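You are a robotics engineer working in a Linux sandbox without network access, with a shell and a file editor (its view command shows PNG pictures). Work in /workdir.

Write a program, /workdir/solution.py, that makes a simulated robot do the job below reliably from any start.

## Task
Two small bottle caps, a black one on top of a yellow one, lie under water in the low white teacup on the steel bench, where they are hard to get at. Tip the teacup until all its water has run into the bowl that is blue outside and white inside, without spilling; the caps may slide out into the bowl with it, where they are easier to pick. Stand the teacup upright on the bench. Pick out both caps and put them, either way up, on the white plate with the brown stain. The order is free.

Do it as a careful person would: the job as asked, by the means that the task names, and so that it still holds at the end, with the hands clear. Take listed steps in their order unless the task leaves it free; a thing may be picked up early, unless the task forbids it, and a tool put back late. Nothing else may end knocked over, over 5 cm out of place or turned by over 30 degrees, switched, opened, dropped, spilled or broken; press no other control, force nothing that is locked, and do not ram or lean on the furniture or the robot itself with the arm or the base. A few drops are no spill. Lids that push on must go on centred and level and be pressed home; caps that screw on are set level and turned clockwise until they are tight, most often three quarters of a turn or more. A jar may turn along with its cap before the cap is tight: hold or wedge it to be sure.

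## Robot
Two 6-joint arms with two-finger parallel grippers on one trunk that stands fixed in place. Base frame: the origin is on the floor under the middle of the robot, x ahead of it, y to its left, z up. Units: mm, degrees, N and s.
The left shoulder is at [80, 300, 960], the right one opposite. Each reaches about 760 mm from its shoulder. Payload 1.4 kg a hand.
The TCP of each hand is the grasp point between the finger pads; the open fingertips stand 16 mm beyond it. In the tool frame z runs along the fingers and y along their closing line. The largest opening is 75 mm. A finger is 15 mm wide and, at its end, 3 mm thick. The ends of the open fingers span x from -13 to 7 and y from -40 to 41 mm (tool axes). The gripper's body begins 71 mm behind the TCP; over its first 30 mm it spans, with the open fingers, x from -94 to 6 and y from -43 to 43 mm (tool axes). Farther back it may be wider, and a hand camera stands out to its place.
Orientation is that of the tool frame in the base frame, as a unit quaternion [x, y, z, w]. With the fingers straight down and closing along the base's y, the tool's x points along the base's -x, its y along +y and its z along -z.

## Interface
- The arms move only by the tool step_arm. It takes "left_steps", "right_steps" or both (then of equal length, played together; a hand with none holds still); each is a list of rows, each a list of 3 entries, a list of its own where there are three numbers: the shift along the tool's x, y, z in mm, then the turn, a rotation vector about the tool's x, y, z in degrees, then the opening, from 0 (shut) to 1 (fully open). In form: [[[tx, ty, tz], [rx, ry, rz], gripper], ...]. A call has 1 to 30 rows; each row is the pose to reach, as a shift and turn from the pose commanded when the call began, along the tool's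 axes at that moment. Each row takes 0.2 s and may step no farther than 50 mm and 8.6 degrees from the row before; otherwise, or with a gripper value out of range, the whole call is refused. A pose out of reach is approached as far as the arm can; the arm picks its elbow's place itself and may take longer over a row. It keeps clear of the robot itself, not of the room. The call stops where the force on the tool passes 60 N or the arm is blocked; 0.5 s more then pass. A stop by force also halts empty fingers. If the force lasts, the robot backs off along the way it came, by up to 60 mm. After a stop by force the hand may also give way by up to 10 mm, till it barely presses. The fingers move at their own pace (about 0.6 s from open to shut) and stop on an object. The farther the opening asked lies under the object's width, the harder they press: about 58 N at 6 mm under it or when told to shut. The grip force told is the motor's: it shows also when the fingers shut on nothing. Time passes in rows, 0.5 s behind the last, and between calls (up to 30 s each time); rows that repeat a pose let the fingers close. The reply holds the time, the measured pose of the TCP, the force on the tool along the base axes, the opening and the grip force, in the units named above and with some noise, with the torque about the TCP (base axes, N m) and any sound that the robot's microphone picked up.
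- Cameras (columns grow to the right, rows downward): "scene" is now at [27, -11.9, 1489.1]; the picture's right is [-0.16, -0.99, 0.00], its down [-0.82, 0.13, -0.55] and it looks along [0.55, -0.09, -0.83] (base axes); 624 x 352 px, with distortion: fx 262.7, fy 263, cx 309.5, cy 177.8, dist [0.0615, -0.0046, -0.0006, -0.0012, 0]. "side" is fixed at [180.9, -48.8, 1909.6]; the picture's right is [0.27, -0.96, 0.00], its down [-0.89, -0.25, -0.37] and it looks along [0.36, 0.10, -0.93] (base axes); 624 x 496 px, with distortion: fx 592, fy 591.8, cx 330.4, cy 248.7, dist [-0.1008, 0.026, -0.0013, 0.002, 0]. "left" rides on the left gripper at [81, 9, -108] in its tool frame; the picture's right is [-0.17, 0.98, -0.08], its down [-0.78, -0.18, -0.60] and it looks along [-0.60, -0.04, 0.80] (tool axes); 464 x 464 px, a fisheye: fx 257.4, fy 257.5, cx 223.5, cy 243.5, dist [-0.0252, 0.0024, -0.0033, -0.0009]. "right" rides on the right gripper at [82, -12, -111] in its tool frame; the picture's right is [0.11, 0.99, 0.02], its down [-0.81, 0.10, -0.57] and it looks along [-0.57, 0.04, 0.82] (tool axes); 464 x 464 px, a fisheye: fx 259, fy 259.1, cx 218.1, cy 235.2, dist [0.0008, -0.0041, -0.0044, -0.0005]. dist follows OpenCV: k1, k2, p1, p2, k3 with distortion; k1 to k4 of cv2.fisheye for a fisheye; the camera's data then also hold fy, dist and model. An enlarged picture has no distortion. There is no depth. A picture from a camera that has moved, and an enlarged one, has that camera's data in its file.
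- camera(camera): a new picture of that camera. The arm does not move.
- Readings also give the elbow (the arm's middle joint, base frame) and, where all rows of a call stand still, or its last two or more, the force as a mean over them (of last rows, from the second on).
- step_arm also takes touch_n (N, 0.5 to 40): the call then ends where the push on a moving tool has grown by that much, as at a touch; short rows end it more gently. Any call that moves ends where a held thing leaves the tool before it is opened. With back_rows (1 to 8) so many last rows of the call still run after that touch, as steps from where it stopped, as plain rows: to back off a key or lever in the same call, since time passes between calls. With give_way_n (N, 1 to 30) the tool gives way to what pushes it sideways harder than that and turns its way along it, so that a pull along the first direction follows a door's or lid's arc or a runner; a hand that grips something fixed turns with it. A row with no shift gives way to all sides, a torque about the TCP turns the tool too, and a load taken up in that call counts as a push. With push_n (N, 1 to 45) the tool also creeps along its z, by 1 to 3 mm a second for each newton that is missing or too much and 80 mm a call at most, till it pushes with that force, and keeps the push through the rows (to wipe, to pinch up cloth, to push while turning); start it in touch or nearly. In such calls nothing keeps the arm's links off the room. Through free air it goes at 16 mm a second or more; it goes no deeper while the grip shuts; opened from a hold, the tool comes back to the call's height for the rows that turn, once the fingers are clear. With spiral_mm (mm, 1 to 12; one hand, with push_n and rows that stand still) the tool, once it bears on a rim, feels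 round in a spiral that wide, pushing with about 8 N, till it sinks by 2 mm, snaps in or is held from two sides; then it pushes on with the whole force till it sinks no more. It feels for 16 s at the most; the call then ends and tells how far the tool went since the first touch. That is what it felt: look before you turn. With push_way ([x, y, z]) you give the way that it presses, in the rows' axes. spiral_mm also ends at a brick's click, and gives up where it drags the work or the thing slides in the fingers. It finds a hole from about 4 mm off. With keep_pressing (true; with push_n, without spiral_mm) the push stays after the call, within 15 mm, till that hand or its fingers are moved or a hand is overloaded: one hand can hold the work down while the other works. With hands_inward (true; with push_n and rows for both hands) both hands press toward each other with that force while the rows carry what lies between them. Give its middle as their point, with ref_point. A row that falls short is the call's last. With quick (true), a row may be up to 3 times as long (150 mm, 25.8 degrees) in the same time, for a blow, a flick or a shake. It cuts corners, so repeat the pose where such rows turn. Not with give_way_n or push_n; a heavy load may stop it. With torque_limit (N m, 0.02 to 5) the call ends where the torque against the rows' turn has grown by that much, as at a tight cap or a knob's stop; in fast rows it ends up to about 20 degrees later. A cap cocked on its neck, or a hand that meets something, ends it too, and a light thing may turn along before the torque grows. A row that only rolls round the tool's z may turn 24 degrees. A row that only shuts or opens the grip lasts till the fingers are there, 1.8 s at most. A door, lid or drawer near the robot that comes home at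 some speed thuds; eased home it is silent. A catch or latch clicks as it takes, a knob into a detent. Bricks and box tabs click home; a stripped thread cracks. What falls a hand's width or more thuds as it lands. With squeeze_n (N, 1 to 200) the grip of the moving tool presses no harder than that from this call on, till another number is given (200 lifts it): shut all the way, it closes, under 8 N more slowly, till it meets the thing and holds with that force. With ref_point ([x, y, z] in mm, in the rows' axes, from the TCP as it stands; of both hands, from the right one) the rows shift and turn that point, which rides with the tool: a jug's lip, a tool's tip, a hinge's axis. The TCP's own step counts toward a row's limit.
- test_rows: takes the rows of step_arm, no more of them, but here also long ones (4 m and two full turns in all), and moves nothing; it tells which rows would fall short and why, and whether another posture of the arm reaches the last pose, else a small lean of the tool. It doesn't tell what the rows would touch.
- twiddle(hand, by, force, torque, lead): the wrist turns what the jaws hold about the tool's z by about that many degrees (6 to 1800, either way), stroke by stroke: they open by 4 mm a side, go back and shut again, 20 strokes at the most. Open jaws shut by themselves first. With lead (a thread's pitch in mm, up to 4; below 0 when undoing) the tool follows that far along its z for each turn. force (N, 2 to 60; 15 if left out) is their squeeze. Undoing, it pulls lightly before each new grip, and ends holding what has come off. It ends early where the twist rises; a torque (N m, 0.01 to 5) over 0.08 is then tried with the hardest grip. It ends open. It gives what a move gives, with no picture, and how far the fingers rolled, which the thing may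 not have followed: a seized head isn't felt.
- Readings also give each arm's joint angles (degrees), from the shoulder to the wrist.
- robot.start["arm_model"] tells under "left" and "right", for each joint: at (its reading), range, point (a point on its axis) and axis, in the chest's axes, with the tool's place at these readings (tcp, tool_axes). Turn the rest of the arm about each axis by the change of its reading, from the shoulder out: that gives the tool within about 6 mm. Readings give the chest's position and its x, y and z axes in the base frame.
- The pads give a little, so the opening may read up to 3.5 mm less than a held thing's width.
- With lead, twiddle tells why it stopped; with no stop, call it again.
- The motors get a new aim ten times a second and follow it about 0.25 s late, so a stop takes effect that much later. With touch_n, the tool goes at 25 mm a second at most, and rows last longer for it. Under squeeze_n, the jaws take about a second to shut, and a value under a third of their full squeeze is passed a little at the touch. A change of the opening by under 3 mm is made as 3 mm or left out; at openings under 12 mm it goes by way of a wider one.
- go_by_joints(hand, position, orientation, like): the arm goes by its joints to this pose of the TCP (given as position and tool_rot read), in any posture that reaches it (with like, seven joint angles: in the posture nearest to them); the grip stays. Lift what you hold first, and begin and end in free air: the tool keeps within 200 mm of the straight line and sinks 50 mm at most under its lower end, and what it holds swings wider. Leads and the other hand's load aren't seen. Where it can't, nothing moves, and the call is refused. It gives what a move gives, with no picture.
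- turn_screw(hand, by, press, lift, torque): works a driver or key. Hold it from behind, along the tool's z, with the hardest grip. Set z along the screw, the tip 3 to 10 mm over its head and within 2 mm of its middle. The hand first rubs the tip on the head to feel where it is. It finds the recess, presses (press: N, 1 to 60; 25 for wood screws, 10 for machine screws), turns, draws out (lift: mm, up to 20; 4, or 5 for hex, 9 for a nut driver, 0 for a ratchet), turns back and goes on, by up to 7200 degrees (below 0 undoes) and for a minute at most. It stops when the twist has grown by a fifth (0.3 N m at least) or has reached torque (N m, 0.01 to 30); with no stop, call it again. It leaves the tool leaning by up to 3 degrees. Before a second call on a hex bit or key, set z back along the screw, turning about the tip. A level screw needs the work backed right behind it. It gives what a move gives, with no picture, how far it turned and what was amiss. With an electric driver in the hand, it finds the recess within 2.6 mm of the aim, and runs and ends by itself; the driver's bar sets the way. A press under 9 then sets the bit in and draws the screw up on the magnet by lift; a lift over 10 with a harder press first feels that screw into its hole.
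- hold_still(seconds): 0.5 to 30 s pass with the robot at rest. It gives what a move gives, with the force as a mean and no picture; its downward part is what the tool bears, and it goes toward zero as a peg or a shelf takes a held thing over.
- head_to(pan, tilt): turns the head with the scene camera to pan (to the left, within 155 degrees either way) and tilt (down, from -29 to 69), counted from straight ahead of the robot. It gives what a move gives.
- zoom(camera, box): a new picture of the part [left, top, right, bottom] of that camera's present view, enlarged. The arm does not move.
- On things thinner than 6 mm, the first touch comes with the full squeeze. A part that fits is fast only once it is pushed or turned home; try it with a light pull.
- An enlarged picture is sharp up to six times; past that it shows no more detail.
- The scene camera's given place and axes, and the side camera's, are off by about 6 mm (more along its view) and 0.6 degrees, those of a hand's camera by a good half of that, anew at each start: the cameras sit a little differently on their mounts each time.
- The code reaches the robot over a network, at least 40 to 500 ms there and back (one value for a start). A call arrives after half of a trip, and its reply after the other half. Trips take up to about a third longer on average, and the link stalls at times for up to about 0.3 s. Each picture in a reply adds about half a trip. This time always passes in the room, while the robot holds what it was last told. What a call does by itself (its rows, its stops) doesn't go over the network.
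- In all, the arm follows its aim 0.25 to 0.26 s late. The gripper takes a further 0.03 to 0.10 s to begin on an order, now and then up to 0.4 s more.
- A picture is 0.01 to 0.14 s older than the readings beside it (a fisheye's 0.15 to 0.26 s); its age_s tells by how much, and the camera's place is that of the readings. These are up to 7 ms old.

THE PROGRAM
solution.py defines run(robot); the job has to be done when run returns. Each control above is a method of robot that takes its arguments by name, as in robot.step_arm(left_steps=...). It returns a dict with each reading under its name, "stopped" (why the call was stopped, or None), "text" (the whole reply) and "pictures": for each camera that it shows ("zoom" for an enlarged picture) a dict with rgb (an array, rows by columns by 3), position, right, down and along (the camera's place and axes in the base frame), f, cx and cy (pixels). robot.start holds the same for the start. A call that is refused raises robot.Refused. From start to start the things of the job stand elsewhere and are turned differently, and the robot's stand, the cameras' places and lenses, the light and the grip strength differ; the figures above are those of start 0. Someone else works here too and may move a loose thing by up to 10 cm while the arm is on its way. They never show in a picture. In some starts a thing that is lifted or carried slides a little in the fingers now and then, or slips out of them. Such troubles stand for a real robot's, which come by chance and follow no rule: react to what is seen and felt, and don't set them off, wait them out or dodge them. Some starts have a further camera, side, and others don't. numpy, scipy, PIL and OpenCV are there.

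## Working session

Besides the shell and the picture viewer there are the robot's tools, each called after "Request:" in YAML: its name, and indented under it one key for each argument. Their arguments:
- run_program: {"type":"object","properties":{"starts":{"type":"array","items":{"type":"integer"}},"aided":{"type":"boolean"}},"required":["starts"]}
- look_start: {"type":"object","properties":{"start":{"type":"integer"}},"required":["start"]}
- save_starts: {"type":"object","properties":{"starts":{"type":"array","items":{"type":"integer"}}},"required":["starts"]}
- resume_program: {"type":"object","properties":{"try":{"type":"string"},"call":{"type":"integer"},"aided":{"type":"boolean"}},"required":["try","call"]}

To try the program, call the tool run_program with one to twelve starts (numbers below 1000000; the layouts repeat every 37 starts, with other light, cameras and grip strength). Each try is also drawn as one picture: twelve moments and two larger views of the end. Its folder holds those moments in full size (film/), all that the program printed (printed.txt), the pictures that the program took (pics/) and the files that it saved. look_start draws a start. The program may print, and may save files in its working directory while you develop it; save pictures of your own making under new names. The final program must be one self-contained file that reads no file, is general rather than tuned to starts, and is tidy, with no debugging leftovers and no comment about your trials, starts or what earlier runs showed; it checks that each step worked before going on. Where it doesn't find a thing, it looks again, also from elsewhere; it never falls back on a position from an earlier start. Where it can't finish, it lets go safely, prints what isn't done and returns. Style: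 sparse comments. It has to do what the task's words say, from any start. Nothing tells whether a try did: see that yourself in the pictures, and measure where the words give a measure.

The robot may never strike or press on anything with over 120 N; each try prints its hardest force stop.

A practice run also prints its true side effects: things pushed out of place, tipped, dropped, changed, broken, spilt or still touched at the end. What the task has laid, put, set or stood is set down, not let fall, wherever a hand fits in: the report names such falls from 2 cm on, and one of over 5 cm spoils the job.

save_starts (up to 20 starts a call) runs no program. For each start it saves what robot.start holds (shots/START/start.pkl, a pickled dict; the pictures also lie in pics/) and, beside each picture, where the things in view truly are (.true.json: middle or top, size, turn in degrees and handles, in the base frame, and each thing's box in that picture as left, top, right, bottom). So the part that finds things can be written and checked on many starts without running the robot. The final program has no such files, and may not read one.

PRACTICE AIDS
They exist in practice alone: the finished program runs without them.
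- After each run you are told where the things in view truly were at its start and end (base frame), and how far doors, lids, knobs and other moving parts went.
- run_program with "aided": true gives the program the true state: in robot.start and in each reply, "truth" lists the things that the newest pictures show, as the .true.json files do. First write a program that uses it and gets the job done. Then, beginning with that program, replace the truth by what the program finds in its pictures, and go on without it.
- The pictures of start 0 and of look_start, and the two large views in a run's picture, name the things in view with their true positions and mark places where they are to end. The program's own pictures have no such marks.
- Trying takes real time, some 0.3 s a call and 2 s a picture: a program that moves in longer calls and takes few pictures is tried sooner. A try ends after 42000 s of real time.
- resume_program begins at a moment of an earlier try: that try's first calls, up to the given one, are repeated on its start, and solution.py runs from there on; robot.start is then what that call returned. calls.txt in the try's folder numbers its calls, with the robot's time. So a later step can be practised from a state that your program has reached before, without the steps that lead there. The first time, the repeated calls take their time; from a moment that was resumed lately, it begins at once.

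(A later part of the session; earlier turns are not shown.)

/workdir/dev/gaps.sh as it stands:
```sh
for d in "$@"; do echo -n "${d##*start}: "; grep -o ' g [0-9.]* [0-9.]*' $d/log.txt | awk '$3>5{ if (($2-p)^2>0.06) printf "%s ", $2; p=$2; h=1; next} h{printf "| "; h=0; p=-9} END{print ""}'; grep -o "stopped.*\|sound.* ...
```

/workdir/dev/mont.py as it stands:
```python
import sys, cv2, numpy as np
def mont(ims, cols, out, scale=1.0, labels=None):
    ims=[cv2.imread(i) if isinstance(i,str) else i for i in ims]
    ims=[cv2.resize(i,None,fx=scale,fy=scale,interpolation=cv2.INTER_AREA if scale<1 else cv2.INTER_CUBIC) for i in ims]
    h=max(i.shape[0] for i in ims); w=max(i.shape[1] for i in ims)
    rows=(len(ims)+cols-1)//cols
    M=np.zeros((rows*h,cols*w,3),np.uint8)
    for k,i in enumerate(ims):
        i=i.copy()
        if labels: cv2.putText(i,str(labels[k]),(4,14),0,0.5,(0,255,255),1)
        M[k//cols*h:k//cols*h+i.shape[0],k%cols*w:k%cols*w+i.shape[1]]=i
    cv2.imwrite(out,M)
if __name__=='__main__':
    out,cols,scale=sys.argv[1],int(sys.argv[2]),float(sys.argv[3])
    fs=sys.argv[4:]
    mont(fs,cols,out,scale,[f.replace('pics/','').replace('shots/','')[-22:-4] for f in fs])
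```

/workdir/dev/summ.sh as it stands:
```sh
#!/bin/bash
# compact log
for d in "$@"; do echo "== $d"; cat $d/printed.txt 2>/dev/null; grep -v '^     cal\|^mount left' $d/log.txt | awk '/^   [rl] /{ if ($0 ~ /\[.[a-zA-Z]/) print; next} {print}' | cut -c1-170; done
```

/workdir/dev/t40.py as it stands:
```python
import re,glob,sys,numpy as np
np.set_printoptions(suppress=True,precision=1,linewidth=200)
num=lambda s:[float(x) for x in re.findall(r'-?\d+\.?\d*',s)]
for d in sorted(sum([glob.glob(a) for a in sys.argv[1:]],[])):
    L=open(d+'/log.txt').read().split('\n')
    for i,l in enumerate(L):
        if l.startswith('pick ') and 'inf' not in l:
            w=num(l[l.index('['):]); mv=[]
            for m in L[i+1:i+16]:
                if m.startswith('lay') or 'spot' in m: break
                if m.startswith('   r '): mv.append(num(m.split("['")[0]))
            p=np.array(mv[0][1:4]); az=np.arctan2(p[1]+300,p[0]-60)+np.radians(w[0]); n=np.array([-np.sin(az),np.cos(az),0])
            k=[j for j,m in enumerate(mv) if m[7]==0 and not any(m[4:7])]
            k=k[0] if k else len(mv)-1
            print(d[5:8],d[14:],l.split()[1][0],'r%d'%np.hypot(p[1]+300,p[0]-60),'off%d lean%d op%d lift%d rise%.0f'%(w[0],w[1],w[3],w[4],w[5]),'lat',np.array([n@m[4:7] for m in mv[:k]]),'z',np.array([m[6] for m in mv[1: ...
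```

Request:
run_program:
  starts: [147,154,191,206,207,208,209,210,211,212,213,214]

```text
start 147: the program ran to its end; ended at 182 s after 93 calls; force stops 0; side effects: none; picture: runs/031_start147/film.png
truly, at the start (base frame, mm): used teacup middle [491.0, -114.0, 874.0], turned -92.0 degrees; used bowl middle [593.0, -356.0, 877.0], turned -74.0 degrees; steel bench top top [715.0, 312.0, 843.0], turned -92.0 degrees; drink bottle cap middle [492.0, -102.0, 869.0], turned -92.0 degrees; used plate middle [435.0, 99.0, 853.0], turned 172.0 degrees; steel bench drawer middle [545.0, 316.0, 701.0], slid to 0.0 (shut 0.0, open 605.0); used paper cup middle [636.0, 388.0, 872.0], turned -144.0 degrees; used fork middle [464.0, 679.0, 854.0], turned -92.0 degrees; used teaspoon middle [534.0, 677.0, 850.0], turned -92.0 degrees; bread crumb middle [614.0, 649.0, 846.0], turned 99.0 degrees
truly, at the end (base frame, mm): used teacup middle [494.0, -105.0, 874.0], turned -79.0 degrees; used bowl middle [597.0, -368.0, 877.0], turned -76.0 degrees; steel bench top top [715.0, 312.0, 843.0], turned -92.0 degrees; drink bottle cap middle [452.0, 80.0, 855.0], turned -11.0 degrees; used plate middle [434.0, 100.0, 853.0], turned 172.0 degrees; used fork middle [464.0, 679.0, 854.0], turned -92.0 degrees; used teaspoon middle [534.0, 677.0, 850.0], turned -92.0 degrees; dish brush middle [420.0, 880.0, 862.0], turned -92.0 degrees; bread crumb middle [614.0, 649.0, 846.0], turned 99.0 degrees
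truly, parts that move: steel bench drawer slides from 0 (shut) to 605 (open) mm: 0 at the start, 0 to 0 on the way, 0 at the end; dryer start button slides from 0 (shut) to 4 (open) mm: -0 at the start, -0 to -0 on the way, -0 at the end

start 154: the program ran to its end; ended at 380 s after 196 calls; force stops 0; side effects: none; picture: runs/031_start154/film.png
truly, at the start (base frame, mm): used teacup middle [574.0, -70.0, 877.0], turned -85.0 degrees; used bowl middle [705.0, -223.0, 880.0], turned -159.0 degrees; steel bench top top [744.0, 380.0, 846.0], turned -85.0 degrees; drink bottle cap middle [573.0, -58.0, 872.0], turned -85.0 degrees; used plate middle [569.0, 107.0, 856.0], turned 0.0 degrees; steel bench drawer middle [575.0, 364.0, 704.0], slid to 0.0 (shut 0.0, open 605.0); used paper cup middle [706.0, 366.0, 875.0], turned -119.0 degrees; used fork middle [451.0, 714.0, 857.0], turned -85.0 degrees; used teaspoon middle [520.0, 720.0, 853.0], turned -85.0 degrees; water bottle middle [726.0, 602.0, 952.0], turned 18.0 degrees
truly, at the end (base frame, mm): used teacup middle [578.0, -70.0, 877.0], turned -86.0 degrees; used bowl middle [704.0, -226.0, 880.0], turned -157.0 degrees; steel bench top top [744.0, 380.0, 846.0], turned -85.0 degrees; drink bottle cap middle [584.0, 78.0, 858.0], turned 81.0 degrees; used plate middle [570.0, 107.0, 856.0], turned 0.0 degrees; lid middle [540.0, 120.0, 859.0], turned -136.0 degrees; used fork middle [451.0, 714.0, 857.0], turned -85.0 degrees; used teaspoon middle [520.0, 720.0, 853.0], turned -85.0 degrees; dish brush middle [382.0, 908.0, 866.0], turned -85.0 degrees
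truly, parts that move: steel bench drawer slides from 0 (shut) to 605 (open) mm: 0 at the start, 0 to 0 on the way, 0 at the end

start 191: the program ran to its end; ended at 283 s after 143 calls; force stops 0; side effects: none; picture: runs/031_start191/film.png
truly, at the start (base frame, mm): used teacup middle [574.0, -70.0, 877.0], turned -85.0 degrees; used bowl middle [705.0, -223.0, 880.0], turned -159.0 degrees; steel bench top top [744.0, 380.0, 846.0], turned -85.0 degrees; drink bottle cap middle [574.0, -59.0, 872.0], turned -85.0 degrees; used plate middle [569.0, 107.0, 856.0], turned 0.0 degrees; steel bench drawer middle [575.0, 364.0, 704.0], slid to 0.0 (shut 0.0, open 605.0); used paper cup middle [706.0, 366.0, 875.0], turned -119.0 degrees; used fork middle [451.0, 714.0, 857.0], turned -85.0 degrees; used teaspoon middle [520.0, 720.0, 853.0], turned -85.0 degrees; water bottle middle [726.0, 602.0, 952.0], turned 18.0 degrees
truly, at the end (base frame, mm): used teacup middle [574.0, -69.0, 877.0], turned -89.0 degrees; used bowl middle [701.0, -221.0, 880.0], turned -157.0 degrees; steel bench top top [744.0, 380.0, 846.0], turned -85.0 degrees; drink bottle cap middle [531.0, 126.0, 858.0], turned 56.0 degrees; used plate middle [568.0, 107.0, 856.0], turned 0.0 degrees; lid middle [577.0, 86.0, 859.0], turned 116.0 degrees; used fork middle [451.0, 714.0, 857.0], turned -85.0 degrees; used teaspoon middle [520.0, 720.0, 853.0], turned -85.0 degrees; dish brush middle [382.0, 908.0, 866.0], turned -85.0 degrees
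truly, parts that move: steel bench drawer slides from 0 (shut) to 605 (open) mm: 0 at the start, 0 to 0 on the way, 0 at the end; dryer start button slides from 0 (shut) to 4 (open) mm: -0 at the start, -0 to -0 on the way, -0 at the end

start 206: the program ran to its end; ended at 165 s after 71 calls; force stops 0; side effects: none; picture: runs/031_start206/film.png
truly, at the start (base frame, mm): used teacup middle [481.0, -138.0, 881.0], turned -97.0 degrees; used bowl middle [387.0, -301.0, 884.0], turned -86.0 degrees; steel bench top top [741.0, 267.0, 850.0], turned -97.0 degrees; drink bottle cap middle [483.0, -126.0, 876.0], turned -97.0 degrees; used plate middle [535.0, 69.0, 860.0], turned -97.0 degrees; used paper cup middle [655.0, 372.0, 879.0], turned -93.0 degrees; steel bench drawer middle [572.0, 287.0, 709.0], slid to 0.0 (shut 0.0, open 605.0); used fork middle [523.0, 655.0, 861.0], turned -97.0 degrees
truly, at the end (base frame, mm): used teacup middle [477.0, -138.0, 881.0], turned -103.0 degrees; used bowl middle [393.0, -301.0, 884.0], turned -84.0 degrees; steel bench top top [741.0, 267.0, 850.0], turned -97.0 degrees; drink bottle cap middle [519.0, 57.0, 862.0], turned 151.0 degrees; used plate middle [540.0, 71.0, 860.0], turned -97.0 degrees; lid middle [512.0, 88.0, 863.0], turned 145.0 degrees; used fork middle [523.0, 655.0, 861.0], turned -97.0 degrees; used teaspoon middle [617.0, 621.0, 857.0], turned -117.0 degrees; dish brush middle [497.0, 859.0, 870.0], turned -97.0 degrees
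truly, parts that move: steel bench drawer slides from 0 (shut) to 605 (open) mm: 0 at the start, 0 to 0 on the way, 0 at the end

start 207: the program ran to its end; ended at 185 s after 94 calls; force stops 0; side effects: none; picture: runs/031_start207/film.png
truly, at the start (base frame, mm): used teacup middle [519.0, -134.0, 882.0], turned -92.0 degrees; used bowl middle [528.0, -428.0, 885.0], turned 55.0 degrees; steel bench top top [748.0, 289.0, 851.0], turned -92.0 degrees; drink bottle cap middle [520.0, -122.0, 877.0], turned -92.0 degrees; used plate middle [440.0, 44.0, 861.0], turned 178.0 degrees; used paper cup middle [644.0, 305.0, 881.0], turned -87.0 degrees; steel bench drawer middle [578.0, 296.0, 710.0], slid to 0.0 (shut 0.0, open 605.0); used fork middle [502.0, 660.0, 862.0], turned -92.0 degrees; used teaspoon middle [629.0, 669.0, 859.0], turned -116.0 degrees
truly, at the end (base frame, mm): used teacup middle [518.0, -129.0, 882.0], turned -97.0 degrees; used bowl middle [528.0, -428.0, 885.0], turned 56.0 degrees; steel bench top top [748.0, 289.0, 851.0], turned -92.0 degrees; drink bottle cap middle [460.0, 25.0, 864.0], turned -58.0 degrees; used plate middle [440.0, 44.0, 861.0], turned 178.0 degrees; lid middle [420.0, 62.0, 864.0], turned 124.0 degrees; used fork middle [502.0, 660.0, 862.0], turned -92.0 degrees; dish brush middle [460.0, 862.0, 871.0], turned -92.0 degrees; used teaspoon middle [629.0, 669.0, 859.0], turned -116.0 degrees
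truly, parts that move: steel bench drawer slides from 0 (shut) to 605 (open) mm: 0 at the start, 0 to 0 on the way, 0 at the end; dryer start button slides from 0 (shut) to 4 (open) mm: -0 at the start, -0 to -0 on the way, -0 at the end

start 208: the program ran to its end; ended at 230 s after 111 calls; force stops 0; side effects: none; picture: runs/031_start208/film.png
truly, at the start (base frame, mm): used teacup middle [563.0, -90.0, 883.0], turned -84.0 degrees; used bowl middle [593.0, -285.0, 886.0], turned -48.0 degrees; steel bench top top [726.0, 362.0, 852.0], turned -84.0 degrees; drink bottle cap middle [562.0, -78.0, 878.0], turned -84.0 degrees; used plate middle [554.0, 189.0, 862.0], turned 104.0 degrees; steel bench drawer middle [558.0, 344.0, 711.0], slid to 0.0 (shut 0.0, open 605.0); used paper cup middle [655.0, 443.0, 882.0], turned -65.0 degrees; used fork middle [427.0, 692.0, 863.0], turned -84.0 degrees; bread crumb middle [623.0, 625.0, 855.0], turned 105.0 degrees; bread crumb middle [660.0, 653.0, 854.0], turned 1.0 degrees
truly, at the end (base frame, mm): used teacup middle [576.0, -87.0, 883.0], turned -76.0 degrees; used bowl middle [593.0, -285.0, 886.0], turned -48.0 degrees; steel bench top top [726.0, 362.0, 852.0], turned -84.0 degrees; drink bottle cap middle [518.0, 208.0, 864.0], turned -31.0 degrees; used plate middle [554.0, 189.0, 862.0], turned 104.0 degrees; lid middle [554.0, 151.0, 865.0], turned -139.0 degrees; used fork middle [427.0, 692.0, 863.0], turned -84.0 degrees; used teaspoon middle [501.0, 766.0, 859.0], turned -121.0 degrees; dish brush middle [356.0, 885.0, 872.0], turned -84.0 degrees; bread crumb middle [623.0, 625.0, 855.0], turned 105.0 degrees
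truly, parts that move: steel bench drawer slides from 0 (shut) to 605 (open) mm: 0 at the start, 0 to 0 on the way, 0 at the end

start 209: the program ran to its end; ended at 197 s after 94 calls; force stops 0; side effects: none; picture: runs/031_start209/film.png
truly, at the start (base frame, mm): used teacup middle [541.0, -185.0, 876.0], turned -92.0 degrees; used bowl middle [582.0, -409.0, 879.0], turned -83.0 degrees; steel bench top top [765.0, 240.0, 845.0], turned -92.0 degrees; drink bottle cap middle [541.0, -173.0, 871.0], turned -92.0 degrees; used plate middle [495.0, 152.0, 855.0], turned 145.0 degrees; steel bench drawer middle [596.0, 246.0, 704.0], slid to 0.0 (shut 0.0, open 605.0); used fork middle [515.0, 608.0, 856.0], turned -92.0 degrees; used paper cup middle [704.0, 230.0, 875.0], turned -113.0 degrees; used teaspoon middle [635.0, 584.0, 853.0], turned -121.0 degrees
truly, at the end (base frame, mm): used teacup middle [550.0, -188.0, 876.0], turned -84.0 degrees; used bowl middle [584.0, -409.0, 879.0], turned -83.0 degrees; steel bench top top [765.0, 240.0, 845.0], turned -92.0 degrees; drink bottle cap middle [460.0, 157.0, 858.0], turned 141.0 degrees; used plate middle [494.0, 156.0, 855.0], turned 142.0 degrees; lid middle [498.0, 120.0, 858.0], turned -179.0 degrees; used fork middle [515.0, 608.0, 856.0], turned -92.0 degrees; dish brush middle [471.0, 810.0, 865.0], turned -92.0 degrees; used teaspoon middle [635.0, 584.0, 853.0], turned -121.0 degrees
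truly, parts that move: steel bench drawer slides from 0 (shut) to 605 (open) mm: 0 at the start, 0 to 0 on the way, 0 at the end

start 210: the program ran to its end; ended at 179 s after 92 calls; force stops 0; side effects: none; picture: runs/031_start210/film.png
truly, at the start (base frame, mm): used teacup middle [492.0, -124.0, 878.0], turned -94.0 degrees; used bowl middle [400.0, -291.0, 881.0], turned 22.0 degrees; steel bench top top [730.0, 295.0, 847.0], turned -94.0 degrees; drink bottle cap middle [493.0, -112.0, 873.0], turned -94.0 degrees; used plate middle [541.0, 207.0, 857.0], turned 12.0 degrees; steel bench drawer middle [561.0, 305.0, 705.0], slid to 0.0 (shut 0.0, open 605.0); used paper cup middle [695.0, 376.0, 876.0], turned -128.0 degrees; used fork middle [492.0, 670.0, 858.0], turned -94.0 degrees; dish rack middle [868.0, -285.0, 913.0], turned -94.0 degrees; used teaspoon middle [605.0, 711.0, 854.0], turned -74.0 degrees
truly, at the end (base frame, mm): used teacup middle [492.0, -121.0, 878.0], turned -96.0 degrees; used bowl middle [410.0, -292.0, 881.0], turned 21.0 degrees; steel bench top top [730.0, 295.0, 847.0], turned -94.0 degrees; drink bottle cap middle [494.0, 230.0, 859.0], turned 66.0 degrees; used plate middle [546.0, 210.0, 857.0], turned 11.0 degrees; lid middle [542.0, 172.0, 860.0], turned 139.0 degrees; used fork middle [492.0, 670.0, 858.0], turned -94.0 degrees; dish brush middle [454.0, 873.0, 867.0], turned -94.0 degrees
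truly, parts that move: steel bench drawer slides from 0 (shut) to 605 (open) mm: 0 at the start, 0 to 0 on the way, 0 at the end

start 211: the program ran to its end; ended at 194 s after 91 calls; force stops 0; side effects: none; picture: runs/031_start211/film.png
truly, at the start (base frame, mm): used teacup middle [532.0, -127.0, 885.0], turned -85.0 degrees; used bowl middle [539.0, -376.0, 888.0], turned -126.0 degrees; steel bench top top [704.0, 322.0, 854.0], turned -85.0 degrees; drink bottle cap middle [531.0, -115.0, 880.0], turned -85.0 degrees; used plate middle [460.0, 70.0, 864.0], turned -10.0 degrees; steel bench drawer middle [535.0, 307.0, 713.0], slid to 0.0 (shut 0.0, open 605.0); used paper cup middle [606.0, 395.0, 884.0], turned -90.0 degrees; used fork middle [412.0, 658.0, 865.0], turned -85.0 degrees; used teaspoon middle [512.0, 714.0, 862.0], turned -68.0 degrees; bread crumb middle [600.0, 675.0, 858.0], turned -19.0 degrees; bread crumb middle [588.0, 696.0, 857.0], turned -50.0 degrees; pump bottle of dish soap middle [773.0, 549.0, 923.0], turned -85.0 degrees
truly, at the end (base frame, mm): used teacup middle [538.0, -125.0, 885.0], turned -80.0 degrees; used bowl middle [539.0, -378.0, 888.0], turned -125.0 degrees; steel bench top top [704.0, 322.0, 854.0], turned -85.0 degrees; drink bottle cap middle [437.0, 99.0, 867.0], turned -163.0 degrees; used plate middle [462.0, 71.0, 864.0], turned -10.0 degrees; used fork middle [412.0, 658.0, 865.0], turned -85.0 degrees; dish brush middle [345.0, 853.0, 874.0], turned -85.0 degrees; used teaspoon middle [512.0, 714.0, 862.0], turned -68.0 degrees; used paper cup middle [606.0, 395.0, 884.0], turned -90.0 degrees; bread crumb middle [588.0, 696.0, 857.0], turned -50.0 degrees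; bread crumb middle [600.0, 675.0, 858.0], turned -19.0 degrees
truly, parts that move: steel bench drawer slides from 0 (shut) to 605 (open) mm: 0 at the start, 0 to 0 on the way, 0 at the end

start 212: the program ran to its end; ended at 189 s after 90 calls; force stops 0; side effects: none; picture: runs/031_start212/film.png
truly, at the start (base frame, mm): used teacup middle [499.0, -147.0, 891.0], turned -95.0 degrees; used bowl middle [481.0, -395.0, 894.0], turned 32.0 degrees; steel bench top top [747.0, 265.0, 860.0], turned -95.0 degrees; drink bottle cap middle [500.0, -135.0, 886.0], turned -95.0 degrees; used plate middle [520.0, 66.0, 870.0], turned 132.0 degrees; steel bench drawer middle [578.0, 280.0, 718.0], slid to 0.0 (shut 0.0, open 605.0); used paper cup middle [657.0, 371.0, 889.0], turned -118.0 degrees; used fork middle [518.0, 646.0, 871.0], turned -95.0 degrees; used teaspoon middle [641.0, 621.0, 867.0], turned -87.0 degrees; water bottle middle [757.0, 511.0, 966.0], turned -147.0 degrees
truly, at the end (base frame, mm): used teacup middle [495.0, -146.0, 891.0], turned -104.0 degrees; used bowl middle [484.0, -395.0, 894.0], turned 33.0 degrees; steel bench top top [747.0, 265.0, 860.0], turned -95.0 degrees; drink bottle cap middle [477.0, 68.0, 872.0], turned -120.0 degrees; used plate middle [520.0, 66.0, 870.0], turned 132.0 degrees; lid middle [523.0, 34.0, 872.0], turned -95.0 degrees; used fork middle [518.0, 646.0, 871.0], turned -95.0 degrees; dish brush middle [485.0, 850.0, 879.0], turned -95.0 degrees
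truly, parts that move: steel bench drawer slides from 0 (shut) to 605 (open) mm: 0 at the start, 0 to 0 on the way, 0 at the end

start 213: the program ran to its end; ended at 250 s after 114 calls; force stops 0; side effects: none; picture: runs/031_start213/film.png
truly, at the start (base frame, mm): used teacup middle [545.0, -112.0, 884.0], turned -85.0 degrees; used bowl middle [621.0, -345.0, 887.0], turned -172.0 degrees; steel bench top top [715.0, 338.0, 853.0], turned -85.0 degrees; drink bottle cap middle [544.0, -100.0, 880.0], turned -85.0 degrees; used plate middle [574.0, 171.0, 863.0], turned -54.0 degrees; used paper cup middle [597.0, 368.0, 883.0], turned -79.0 degrees; steel bench drawer middle [546.0, 322.0, 712.0], slid to 0.0 (shut 0.0, open 605.0); used fork middle [421.0, 672.0, 864.0], turned -85.0 degrees; bread crumb middle [563.0, 635.0, 857.0], turned 11.0 degrees; used teaspoon middle [497.0, 733.0, 861.0], turned -93.0 degrees
truly, at the end (base frame, mm): used teacup middle [564.0, -102.0, 884.0], turned -72.0 degrees; used bowl middle [621.0, -346.0, 887.0], turned -172.0 degrees; steel bench top top [715.0, 338.0, 853.0], turned -85.0 degrees; drink bottle cap middle [549.0, 191.0, 866.0], turned 163.0 degrees; used plate middle [577.0, 169.0, 863.0], turned -54.0 degrees; lid middle [573.0, 135.0, 866.0], turned -160.0 degrees; used fork middle [421.0, 672.0, 864.0], turned -85.0 degrees; used teaspoon middle [497.0, 733.0, 861.0], turned -93.0 degrees; dish brush middle [353.0, 867.0, 873.0], turned -85.0 degrees; bread crumb middle [563.0, 635.0, 857.0], turned 11.0 degrees; used paper cup middle [597.0, 368.0, 883.0], turned -79.0 degrees
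truly, parts that move: steel bench drawer slides from 0 (shut) to 605 (open) mm: 0 at the start, 0 to 0 on the way, 0 at the end; dryer start button slides from 0 (shut) to 4 (open) mm: -0 at the start, -0 to -0 on the way, -0 at the end

start 214: the program ran to its end; ended at 193 s after 94 calls; force stops 0; side effects: none; picture: runs/031_start214/film.png
truly, at the start (base frame, mm): used teacup middle [560.0, -64.0, 889.0], turned -86.0 degrees; used bowl middle [515.0, -307.0, 892.0], turned -60.0 degrees; steel bench top top [739.0, 382.0, 858.0], turned -86.0 degrees; drink bottle cap middle [559.0, -52.0, 884.0], turned -86.0 degrees; used plate middle [542.0, 225.0, 868.0], turned -81.0 degrees; steel bench drawer middle [570.0, 370.0, 717.0], slid to 0.0 (shut 0.0, open 605.0); used paper cup middle [682.0, 478.0, 888.0], turned -110.0 degrees; used fork middle [453.0, 722.0, 869.0], turned -86.0 degrees
truly, at the end (base frame, mm): used teacup middle [559.0, -62.0, 889.0], turned -87.0 degrees; used bowl middle [522.0, -307.0, 892.0], turned -60.0 degrees; steel bench top top [739.0, 382.0, 858.0], turned -86.0 degrees; drink bottle cap middle [508.0, 239.0, 871.0], turned 44.0 degrees; used plate middle [543.0, 227.0, 868.0], turned -82.0 degrees; used fork middle [453.0, 722.0, 869.0], turned -86.0 degrees; used teaspoon middle [540.0, 776.0, 865.0], turned -120.0 degrees; dish brush middle [389.0, 918.0, 878.0], turned -86.0 degrees
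truly, parts that move: steel bench drawer slides from 0 (shut) to 605 (open) mm: 0 at the start, 0 to 0 on the way, 0 at the end
```

```bash
cd /workdir && bash dev/gaps.sh runs/031_* && python3 dev/t40.py 'runs/031_*' && python3 dev/mont.py /tmp/m.png 6 0.5 $(for d in runs/031_*; do ls $d/*caps_plate.jpg | tail -1; done)
```

```text
147: 6.8 5.1 | 30.4 | 0.0 | 31.5 | 0.0 
154: 6.2 5.9 | 0.0 | 0.0 | 0.0 | 32.5 31.9 | 0.0 | 29.8 29.4 | 30.7 30.4 | 0.0 | 
191: 7.1 | 30.8 30.4 | 0.0 | 0.0 | 2.6 | 1.2 | 30.4 | 0.0 
206: 6.2 | 36.7 35.1 | 0.0 
207: 6.6 | 29.9 | 30.9 | 0.0 
208: 6.8 4.4 4.0 | 6.4 5.6 5.2 4.8 | 30.8 30.4 | 0.0 | 30.0 29.6 | 
209: 6.6 5.8 5.1 4.6 | 30.7 | 0.0 | 30.9 30.1 | 
210: 6.6 6.3 | 30.8 | 29.7 | 
211: 6.8 5.7 | 31.8 | 29.8 | 
212: 6.7 | 30.8 | 0.0 | 29.9 | 
213: 6.8 2.4 2.0 | 6.5 5.8 5.4 5.1 4.8 | 30.6 30.3 | 0.0 | 29.9 | 
214: 6.3 5.9 | 31.0 | 0.0 | 29.7 | 
031 147 b r548 off20 lean27 op57 lift0 rise1 lat [-0.   1.1  0.3] z [-3.5  0.2] q3 33.0 gap 30.4
031 147 y r528 off0 lean27 op50 lift0 rise1 lat [-0.3 -0.9  0.2] z [0.  1.4] q3 53.0 gap 31.5
031 154 y r616 off20 lean45 op44 lift0 rise14 lat [0.3 0.2 0.2] z [2.1 2.5] q3 27.0 gap 0.0
031 154 y r617 off10 lean42 op44 lift0 rise12 lat [ 1.3 -1.1 -0.7] z [1.8 1.3] q3 25.0 gap 0.0
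031 154 y r616 off0 lean40 op39 lift0 rise11 lat [-1.5  0.7 -0.8  1.2] z [-1.   3.9 10.9] q3 17.0 gap 40.0
031 154 y r615 off10 lean42 op39 lift0 rise12 lat [-0.7  1.   0.3] z [3.4 1.2] q3 30.0 gap 0.0
031 154 y r622 off0 lean42 op39 lift0 rise12 lat [-2.3  0.  -0.5] z [1.7 0.2] q3 34.0 gap 32.5
031 154 b r609 off30 lean42 op57 lift0 rise0 lat [-0.2  0.  -0.6] z [-0.9  1.6] q3 40.0 gap 29.8
031 154 y r623 off0 lean42 op57 lift0 rise0 lat [ 2.3 -1.  -0.7] z [-0.5  0.8] q3 37.0 gap 30.7
031 191 y r649 off-20 lean47 op39 lift0 rise0 lat [ 1.2 -1.4  1.8] z [ 3.6 -0.3] q3 37.0 gap 30.8
031 191 b r625 off-20 lean40 op39 lift0 rise20 lat [-0.3 -0.1  1.5] z [-3.4  1.6] q3 35.0 gap 0.0
031 191 b r626 off-10 lean40 op44 lift0 rise21 lat [ 0.4 -0.3  1.3] z [-0.1  0.8] q3 33.0 gap 2.6
031 191 b r620 off0 lean37 op50 lift0 rise14 lat [ 1.1  0.9 -0.7] z [-1.5  1.7] q3 25.0 gap 1.2
031 191 b r622 off10 lean37 op44 lift0 rise12 lat [-1.1 -0.3  0.4] z [1.6 1.8] q3 28.0 gap 30.4
031 206 y r330 off50 lean27 op57 lift0 rise1 lat [ 1.2 -0.7 -2.9 -3.5] z [-1.3  2.6  2.7] q3 106.0 gap 36.7
031 207 b r457 off10 lean17 op50 lift0 rise1 lat [-4.  -0.2  0.6 -1.2] z [1.8 3.5 2. ] q3 61.0 gap 29.9
031 207 y r486 off60 lean27 op57 lift0 rise1 lat [ 0.7 -0.6 -0. ] z [1.2 1. ] q3 48.0 gap 30.9
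031 208 y r512 off-30 lean27 op57 lift0 rise1 lat [ 0.2 -0.2  1.2  0.1] z [-0.6  3.4  0.8] q3 44.0 gap 30.8
031 208 b r506 off0 lean27 op50 lift0 rise0 lat [-0.3 -1.2  0.6] z [0.4 1.8] q3 53.0 gap 30.0
031 209 y r538 off10 lean27 op57 lift7 rise1 lat [ 0.9 -0.9 -0.4 -1.1] z [-0.3  3.2  2.1] q3 36.0 gap 30.7
031 209 b r531 off-60 lean30 op50 lift0 rise1 lat [-1.2  0.6 -0.5  2. ] z [0.4 3.7 1.7] q3 31.0 gap 30.9
031 210 y r338 off70 lean22 op50 lift0 rise0 lat [-0.7  0.4 -0.1] z [-0.7  1.2] q3 100.0 gap 30.8
031 210 b r358 off60 lean27 op50 lift0 rise2 lat [ 0.5  0.8 -1.5] z [-3.8  2.5] q3 100.0 gap 29.7
031 211 y r493 off0 lean27 op57 lift7 rise0 lat [ 0.3  0.  -0.6] z [ 0.4 -0. ] q3 67.0 gap 31.8
031 211 b r468 off0 lean25 op50 lift0 rise0 lat [-0.8  0.1 -0.1] z [-1.4 -0.6] q3 74.0 gap 29.8
031 212 y r426 off-80 lean27 op57 lift0 rise0 lat [ 0.2 -1.5 -0.3] z [-3.9  0.6] q3 63.0 gap 30.8
031 212 b r407 off-20 lean20 op50 lift0 rise0 lat [ 0.  -0.2 -0.3] z [3.1 1.9] q3 77.0 gap 29.9
031 213 y r566 off0 lean30 op57 lift0 rise1 lat [-4.7  0.9 -0.2 -0.1] z [-2.   7.  -0.1] q3 41.0 gap 30.6
031 213 b r560 off0 lean27 op50 lift0 rise0 lat [ 3.7 -3.  -1.1] z [-8.8 -2.6] q3 32.0 gap 29.9
031 214 y r463 off-80 lean27 op57 lift0 rise0 lat [-0.7 -0.2  0.4] z [-1.4  1.4] q3 57.0 gap 31.0
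031 214 b r468 off80 lean27 op50 lift0 rise1 lat [-0.4 -0.  -0.6] z [-0.9  1.5] q3 49.0 gap 29.7
```

View /tmp/m.png

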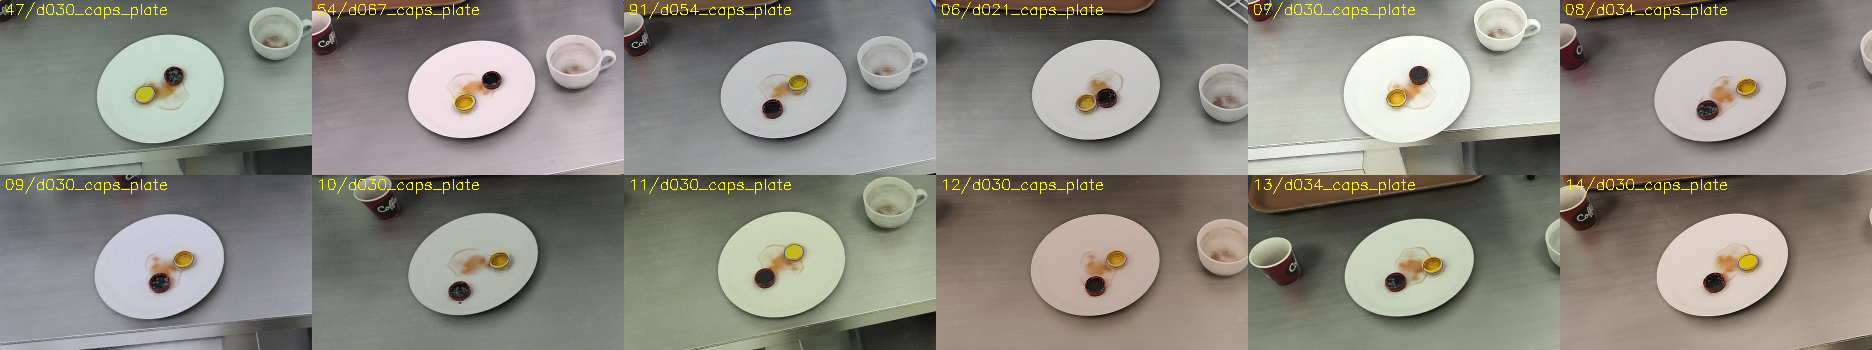

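```bash
cd /workdir && python3 dev/mont.py /tmp/m.png 6 0.55 $(ls runs/031_start154/*caps_bowl.jpg runs/031_start191/*caps_bowl.jpg) && bash dev/summ.sh runs/031_start154 | grep -v 'spot\|mount' | tail -52
```

```text
7 sight bowl 0.79 [ 691.  -214.8  923.9] d [-0.2  4.2  4.3] tilt [-0.9  0.5]
water 0.0
12 caps plate
13 sight bowl 0.96 [ 686.1 -218.9  924. ] d [-2.3 -3.5  3.8] tilt [-0.6  1.9]
14 caps bowl black [-12.5 -19. ] full 0.89 cov 0.00; yellow [-11.3  14.4] full 0.88 cov 0.00;
pick yellow 140.65 [20.  45.   7.  44.   0.  13.9  2.7]
15 sight bowl 0.89 [ 690.6 -216.7  920.1] d [ 3.4  0.2 -1.7] tilt [ 0.2 -1.3]
16 caps hover
20 caps plate
21 sight bowl 1.0 [ 686.7 -216.8  918.7] d [-1.4 -0.8 -1.5] tilt [ 1.  -1.2]
22 caps bowl black [-10.5 -23. ] full 0.93 cov 0.00; yellow [-10.   14.5] full 0.90 cov 0.00;
pick yellow 121.34 [10.  42.5  7.  44.   0.  12.2  1.6]
23 sight bowl 0.86 [ 691.  -217.1  921.7] d [ 4.  -0.4  2.3] tilt [-0.1 -0.5]
24 caps hover
28 caps plate
29 sight bowl 1.0 [ 685.7 -219.5  918.9] d [-1.4 -0.8 -1.3] tilt [ 0.5 -1.4]
30 caps bowl black [ -6.5 -21. ] full 0.93 cov 0.00; yellow [-9.9 14.8] full 0.90 cov 0.00;
pick yellow 127.81 [ 0.  40.   7.  39.   0.  10.7 -0.9]
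31 sight bowl 0.91 [ 689.9 -220.   919.5] d [ 4.  -0.6  0.2] tilt [-0.2 -0. ]
32 caps hover
36 caps plate
37 sight bowl 0.97 [ 685.7 -219.5  920.2] d [-1.5 -0.8  0.1] tilt [ 0.8 -1. ]
38 caps bowl black [ -9.2 -20.5] full 0.93 cov 0.00; yellow [-10.1  14.9] full 0.89 cov 0.00;
pick yellow 136.82 [10.  42.5  7.  39.   0.  12.4  0.8]
39 sight bowl 0.9 [ 688.4 -219.4  919.9] d [ 2.5  0.  -0.5] tilt [-0.6  0.1]
40 caps hover
44 caps plate
45 sight bowl 0.98 [ 688.1 -213.5  910.7] d [ 1.4  5.2 -9.5] tilt [-4.5  1.7]
46 caps bowl black [ -6.  -24.1] full 1.00 cov 0.00; yellow [-5.1 14. ] full 0.98 cov 0.00;
pick yellow 114.91 [ 0.  42.5  7.  39.   0.  11.5  2. ]
47 sight bowl 0.91 [ 688.  -219.7  920. ] d [ 0.2 -5.5  8.8] tilt [-0.3 -0.1]
48 caps hover
lay [ 1.2 15.  27.  43.  15.   3.1  0. ]
49 sight plate 1.0 [549.9 113.1 875.8] d [-8.5  1.   3.6] tilt [1. 0.]
lay [ 1.2 15.  27.  43.  15.   3.1  0. ]
53 caps plate yellow [-31.1  11.1] full 1.03 cov 0.00; black [-25.5 -16.8] full 0.99 cov 0.00;
pick black 3.93 [30.  42.5  0.  57.   0.   0.   8. ]
54 sight plate 0.96 [553.8 114.1 875.1] d [-4.5  2.1  2.9] tilt [ 0.8 -0.1]
55 caps hover black [-22.  -24.3] full 1.03 cov 0.00;
moved [ 3.5 -7.5  0. ] shift [-3.   2.3  2.7]
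lay [ -0.1  15.  -27.   43.    0.    0.2   0. ]
56 sight plate 1.0 [556.2 114.7 875.3] d [0.8 0.3 0.5] tilt [ 0.7 -0. ]
lay [ -0.1  15.  -27.   43.    0.    0.2   0. ]
60 caps plate yellow [-31.2  11. ] full 1.00 cov 0.00; black [ 10.5 -30. ] full 0.98 cov 0.00;
pick yellow 0.5 [ 0.  42.5  0.  57.   0.   0.  99. ]
61 sight plate 1.0 [556.6 113.4 874.7] d [-2.5  1.4  2.5] tilt [0.7 0.2]
62 caps hover yellow [-33.2  11.5] full 0.90 cov 0.00;
moved [-2.   0.5  0. ] shift [-2.   1.4  2.4]
lay [ 0.1 15.  27.  43.   0.   0.5  0. ]
63 sight plate 1.0 [557.  113.4 874.9] d [-0.1  0.   0.3] tilt [0.8 0.2]
lay [ 0.1 15.  27.  43.   0.   0.5  0. ]
67 caps plate yellow [-29.2  11. ] full 1.00 cov 0.00; black [ 10.4 -30. ] full 0.98 cov 0.00;
```

View /tmp/m.png

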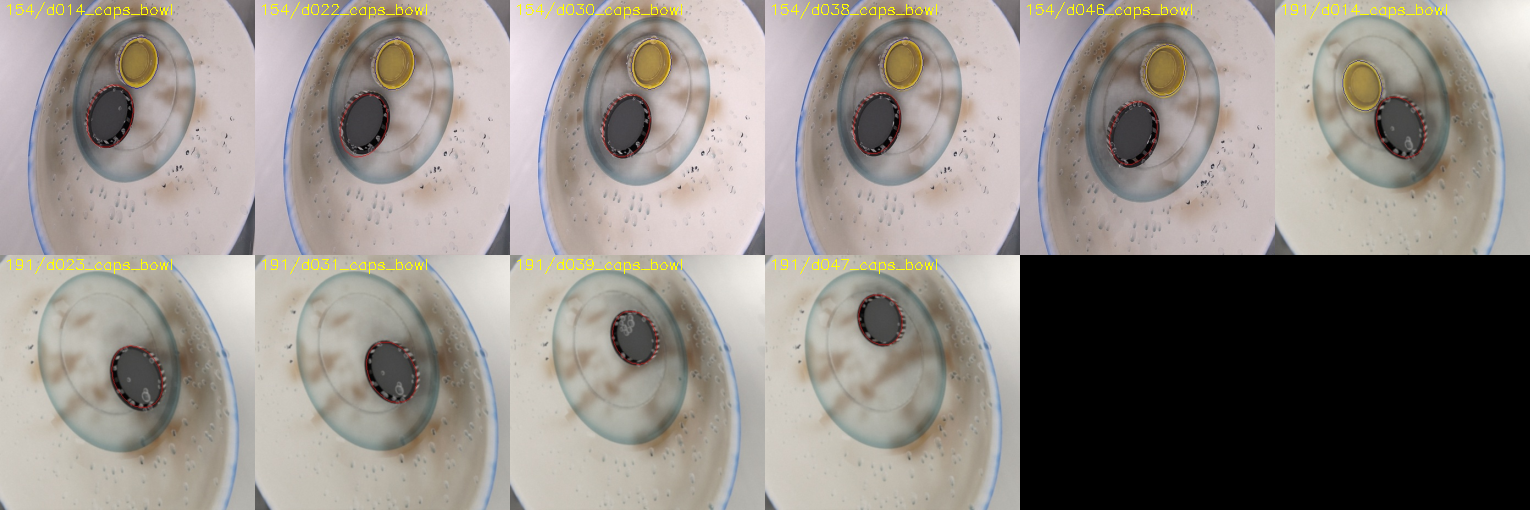

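```bash
cd /workdir && python3 dev/mont.py /tmp/m.png 3 1.0 runs/031_start154/d048*.jpg runs/031_start154/d049*.jpg runs/031_start154/d053*.jpg runs/031_start206/d014*.jpg runs/031_start206/d016*.jpg runs/031_start206/d017*.jpg; grep -n -A16 '^48 caps' runs/031_start154/log.txt | cut -c1-180;  grep -A16 '^14 caps' runs/031_start206/log.txt | cut -c1-180
```

```text
126:48 caps hover
127-   r 232.9 [ 675 -208  910] e [1.2 0.2 1.7] r0.5 F [-6  0 -1] q [34 38 82  2] g 40.0 0.1 
128-   r 235.3 [ 675 -208  886] e [-0.7 -0.6  0.2] r0.2 F [-1  0 -2] q [43 32 82  1] g 40.0 0.0 
129-   r 241.9 [ 674 -208  884] e [0. 0. 0.] r0.0 F [-3  0 -1] q [43 32 82  1] g 32.5 14.1 
130-   r 244.4 [ 675 -208  936] e [-2.2  1.3 -6. ] r1.1 F [ 5  1 -1] q [42 34 82  2] g 32.5 14.3 
131-lay [ 1.2 15.  27.  43.  15.   3.1  0. ]
132-   r 249.3 [523 118 952] e [-0.3  0.4 -2. ] r0.1 F [9 6 2] q [43 34 90 14] g 31.9 12.5 
133-49 sight plate 1.0 [549.9 113.1 875.8] d [-8.5  1.   3.6] tilt [1. 0.]
134-     cal [ -0.2  -0.4   0.1   1.4   0.2   0.5 -11.6   9.9   1.4] res [-4.9  1.8  3.4] [0.9 0.1]
135-lay [ 1.2 15.  27.  43.  15.   3.1  0. ]
136-   r 252.6 [518 120 893] e [ 0.6 -0.5 -0.8] r0.3 F [6 4 1] q [50 28 89 14] g 18.0 0.0 
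137-   r 254.5 [518 120 877] e [1.7 1.3 5.2] r0.7 F [0 0 2] q [52 25 89 14] g 0.0 0.1 
138-   r 256.1 [518 120 877] e [2.6 2.4 3.4] r1.1 F [-7 -5  1] q [52 25 89 14] g 0.0 0.1 
139-   r 258.7 [523 123 883] e [0. 0. 0.] r0.0 F [0 1 0] q [52 24 89 14] g 12.1 0.0 
140-   r 260.9 [523 123 923] e [-0.2  0.2  0.5] r0.4 F [-3 -3  0] q [44 33 90 14] g 12.1 0.1 
141-   r 262.8 [522 123 923] e [0. 0. 0.] r0.0 F [-2 -1  0] q [44 33 90 14] g 0.0 43.7 
142-   r 270.8 [ 232 -521 1040] e [-1.3 -1.8  2.7] r1.0 F [ 3 -1  2] q [88 72 90  0] g 0.0 43.9 
14 caps bowl yellow [ 7.9 13.5] full 1.01 cov 0.04;
pick yellow 3.89 [50.  27.5  0.  57.   0.   0.8 99. ]
   r 108.2 [ 390 -284  969] e [-2.2 -0.9 -0.8] r0.6 F [4 0 1] q [106  53  69 -52] g 56.9 0.1 
15 sight bowl 0.91 [ 385.9 -294.   932.4] d [ 0.3 -1.4  0.2] tilt [-0.9 -1. ]
     cal [-0.3  0.2 -0.3  1.3 -1.6 -1.3  2.6  4.6 11.3] res [-0.1 -0.1 -0.1] [-0.6 -0.8]
16 caps hover yellow [ 8.3 15.4] full 0.82 cov 0.00;
moved [0.4 1.9 0. ] shift [-0.2 -1.4 -0.1]
   r 111.9 [ 389 -285  913] e [ 0.4 -0.6 -1.3] r0.4 F [0 0 3] q [117  40  68 -52] g 56.9 0.1 
   r 114.4 [ 389 -285  889] e [4.1 0.6 2.6] r0.8 F [ 2 -2  4] q [120  34  68 -52] g 56.9 0.0 
   r 116.4 [ 389 -285  889] e [ 4.2 -0.2  2.7] r0.9 F [2 0 3] q [120  34  68 -52] g 56.9 0.0 
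   r 123.4 [ 394 -284  892] e [0. 0. 0.] r0.0 F [0 0 3] q [120  33  68 -52] g 36.7 9.6 
   r 126.1 [ 389 -285  939] e [-0.1  0.1  0.5] r0.3 F [ 2  1 -1] q [113  46  68 -52] g 35.1 13.8 
lay [  1.1  15.  -27.   31.    0.    2.9   0. ]
   r 131.3 [537  38 964] e [-3.3  0.9 -4.5] r0.6 F [-9 -6 -4] q [38 52 89 -1] g 35.1 14.2 
17 sight plate 0.93 [532.4  76.1 885.5] d [-5.   3.8  1.3] tilt [-0.1 -0.5]
     cal [-0.9  0.3 -0.2  1.3 -1.5 -1.2  2.7  7.7 12. ] res [-1.3  1.9  0.6] [-0.  -0.4]
lay [ 1.1 15.  27.  31.   0.   2.9  0. ]
```

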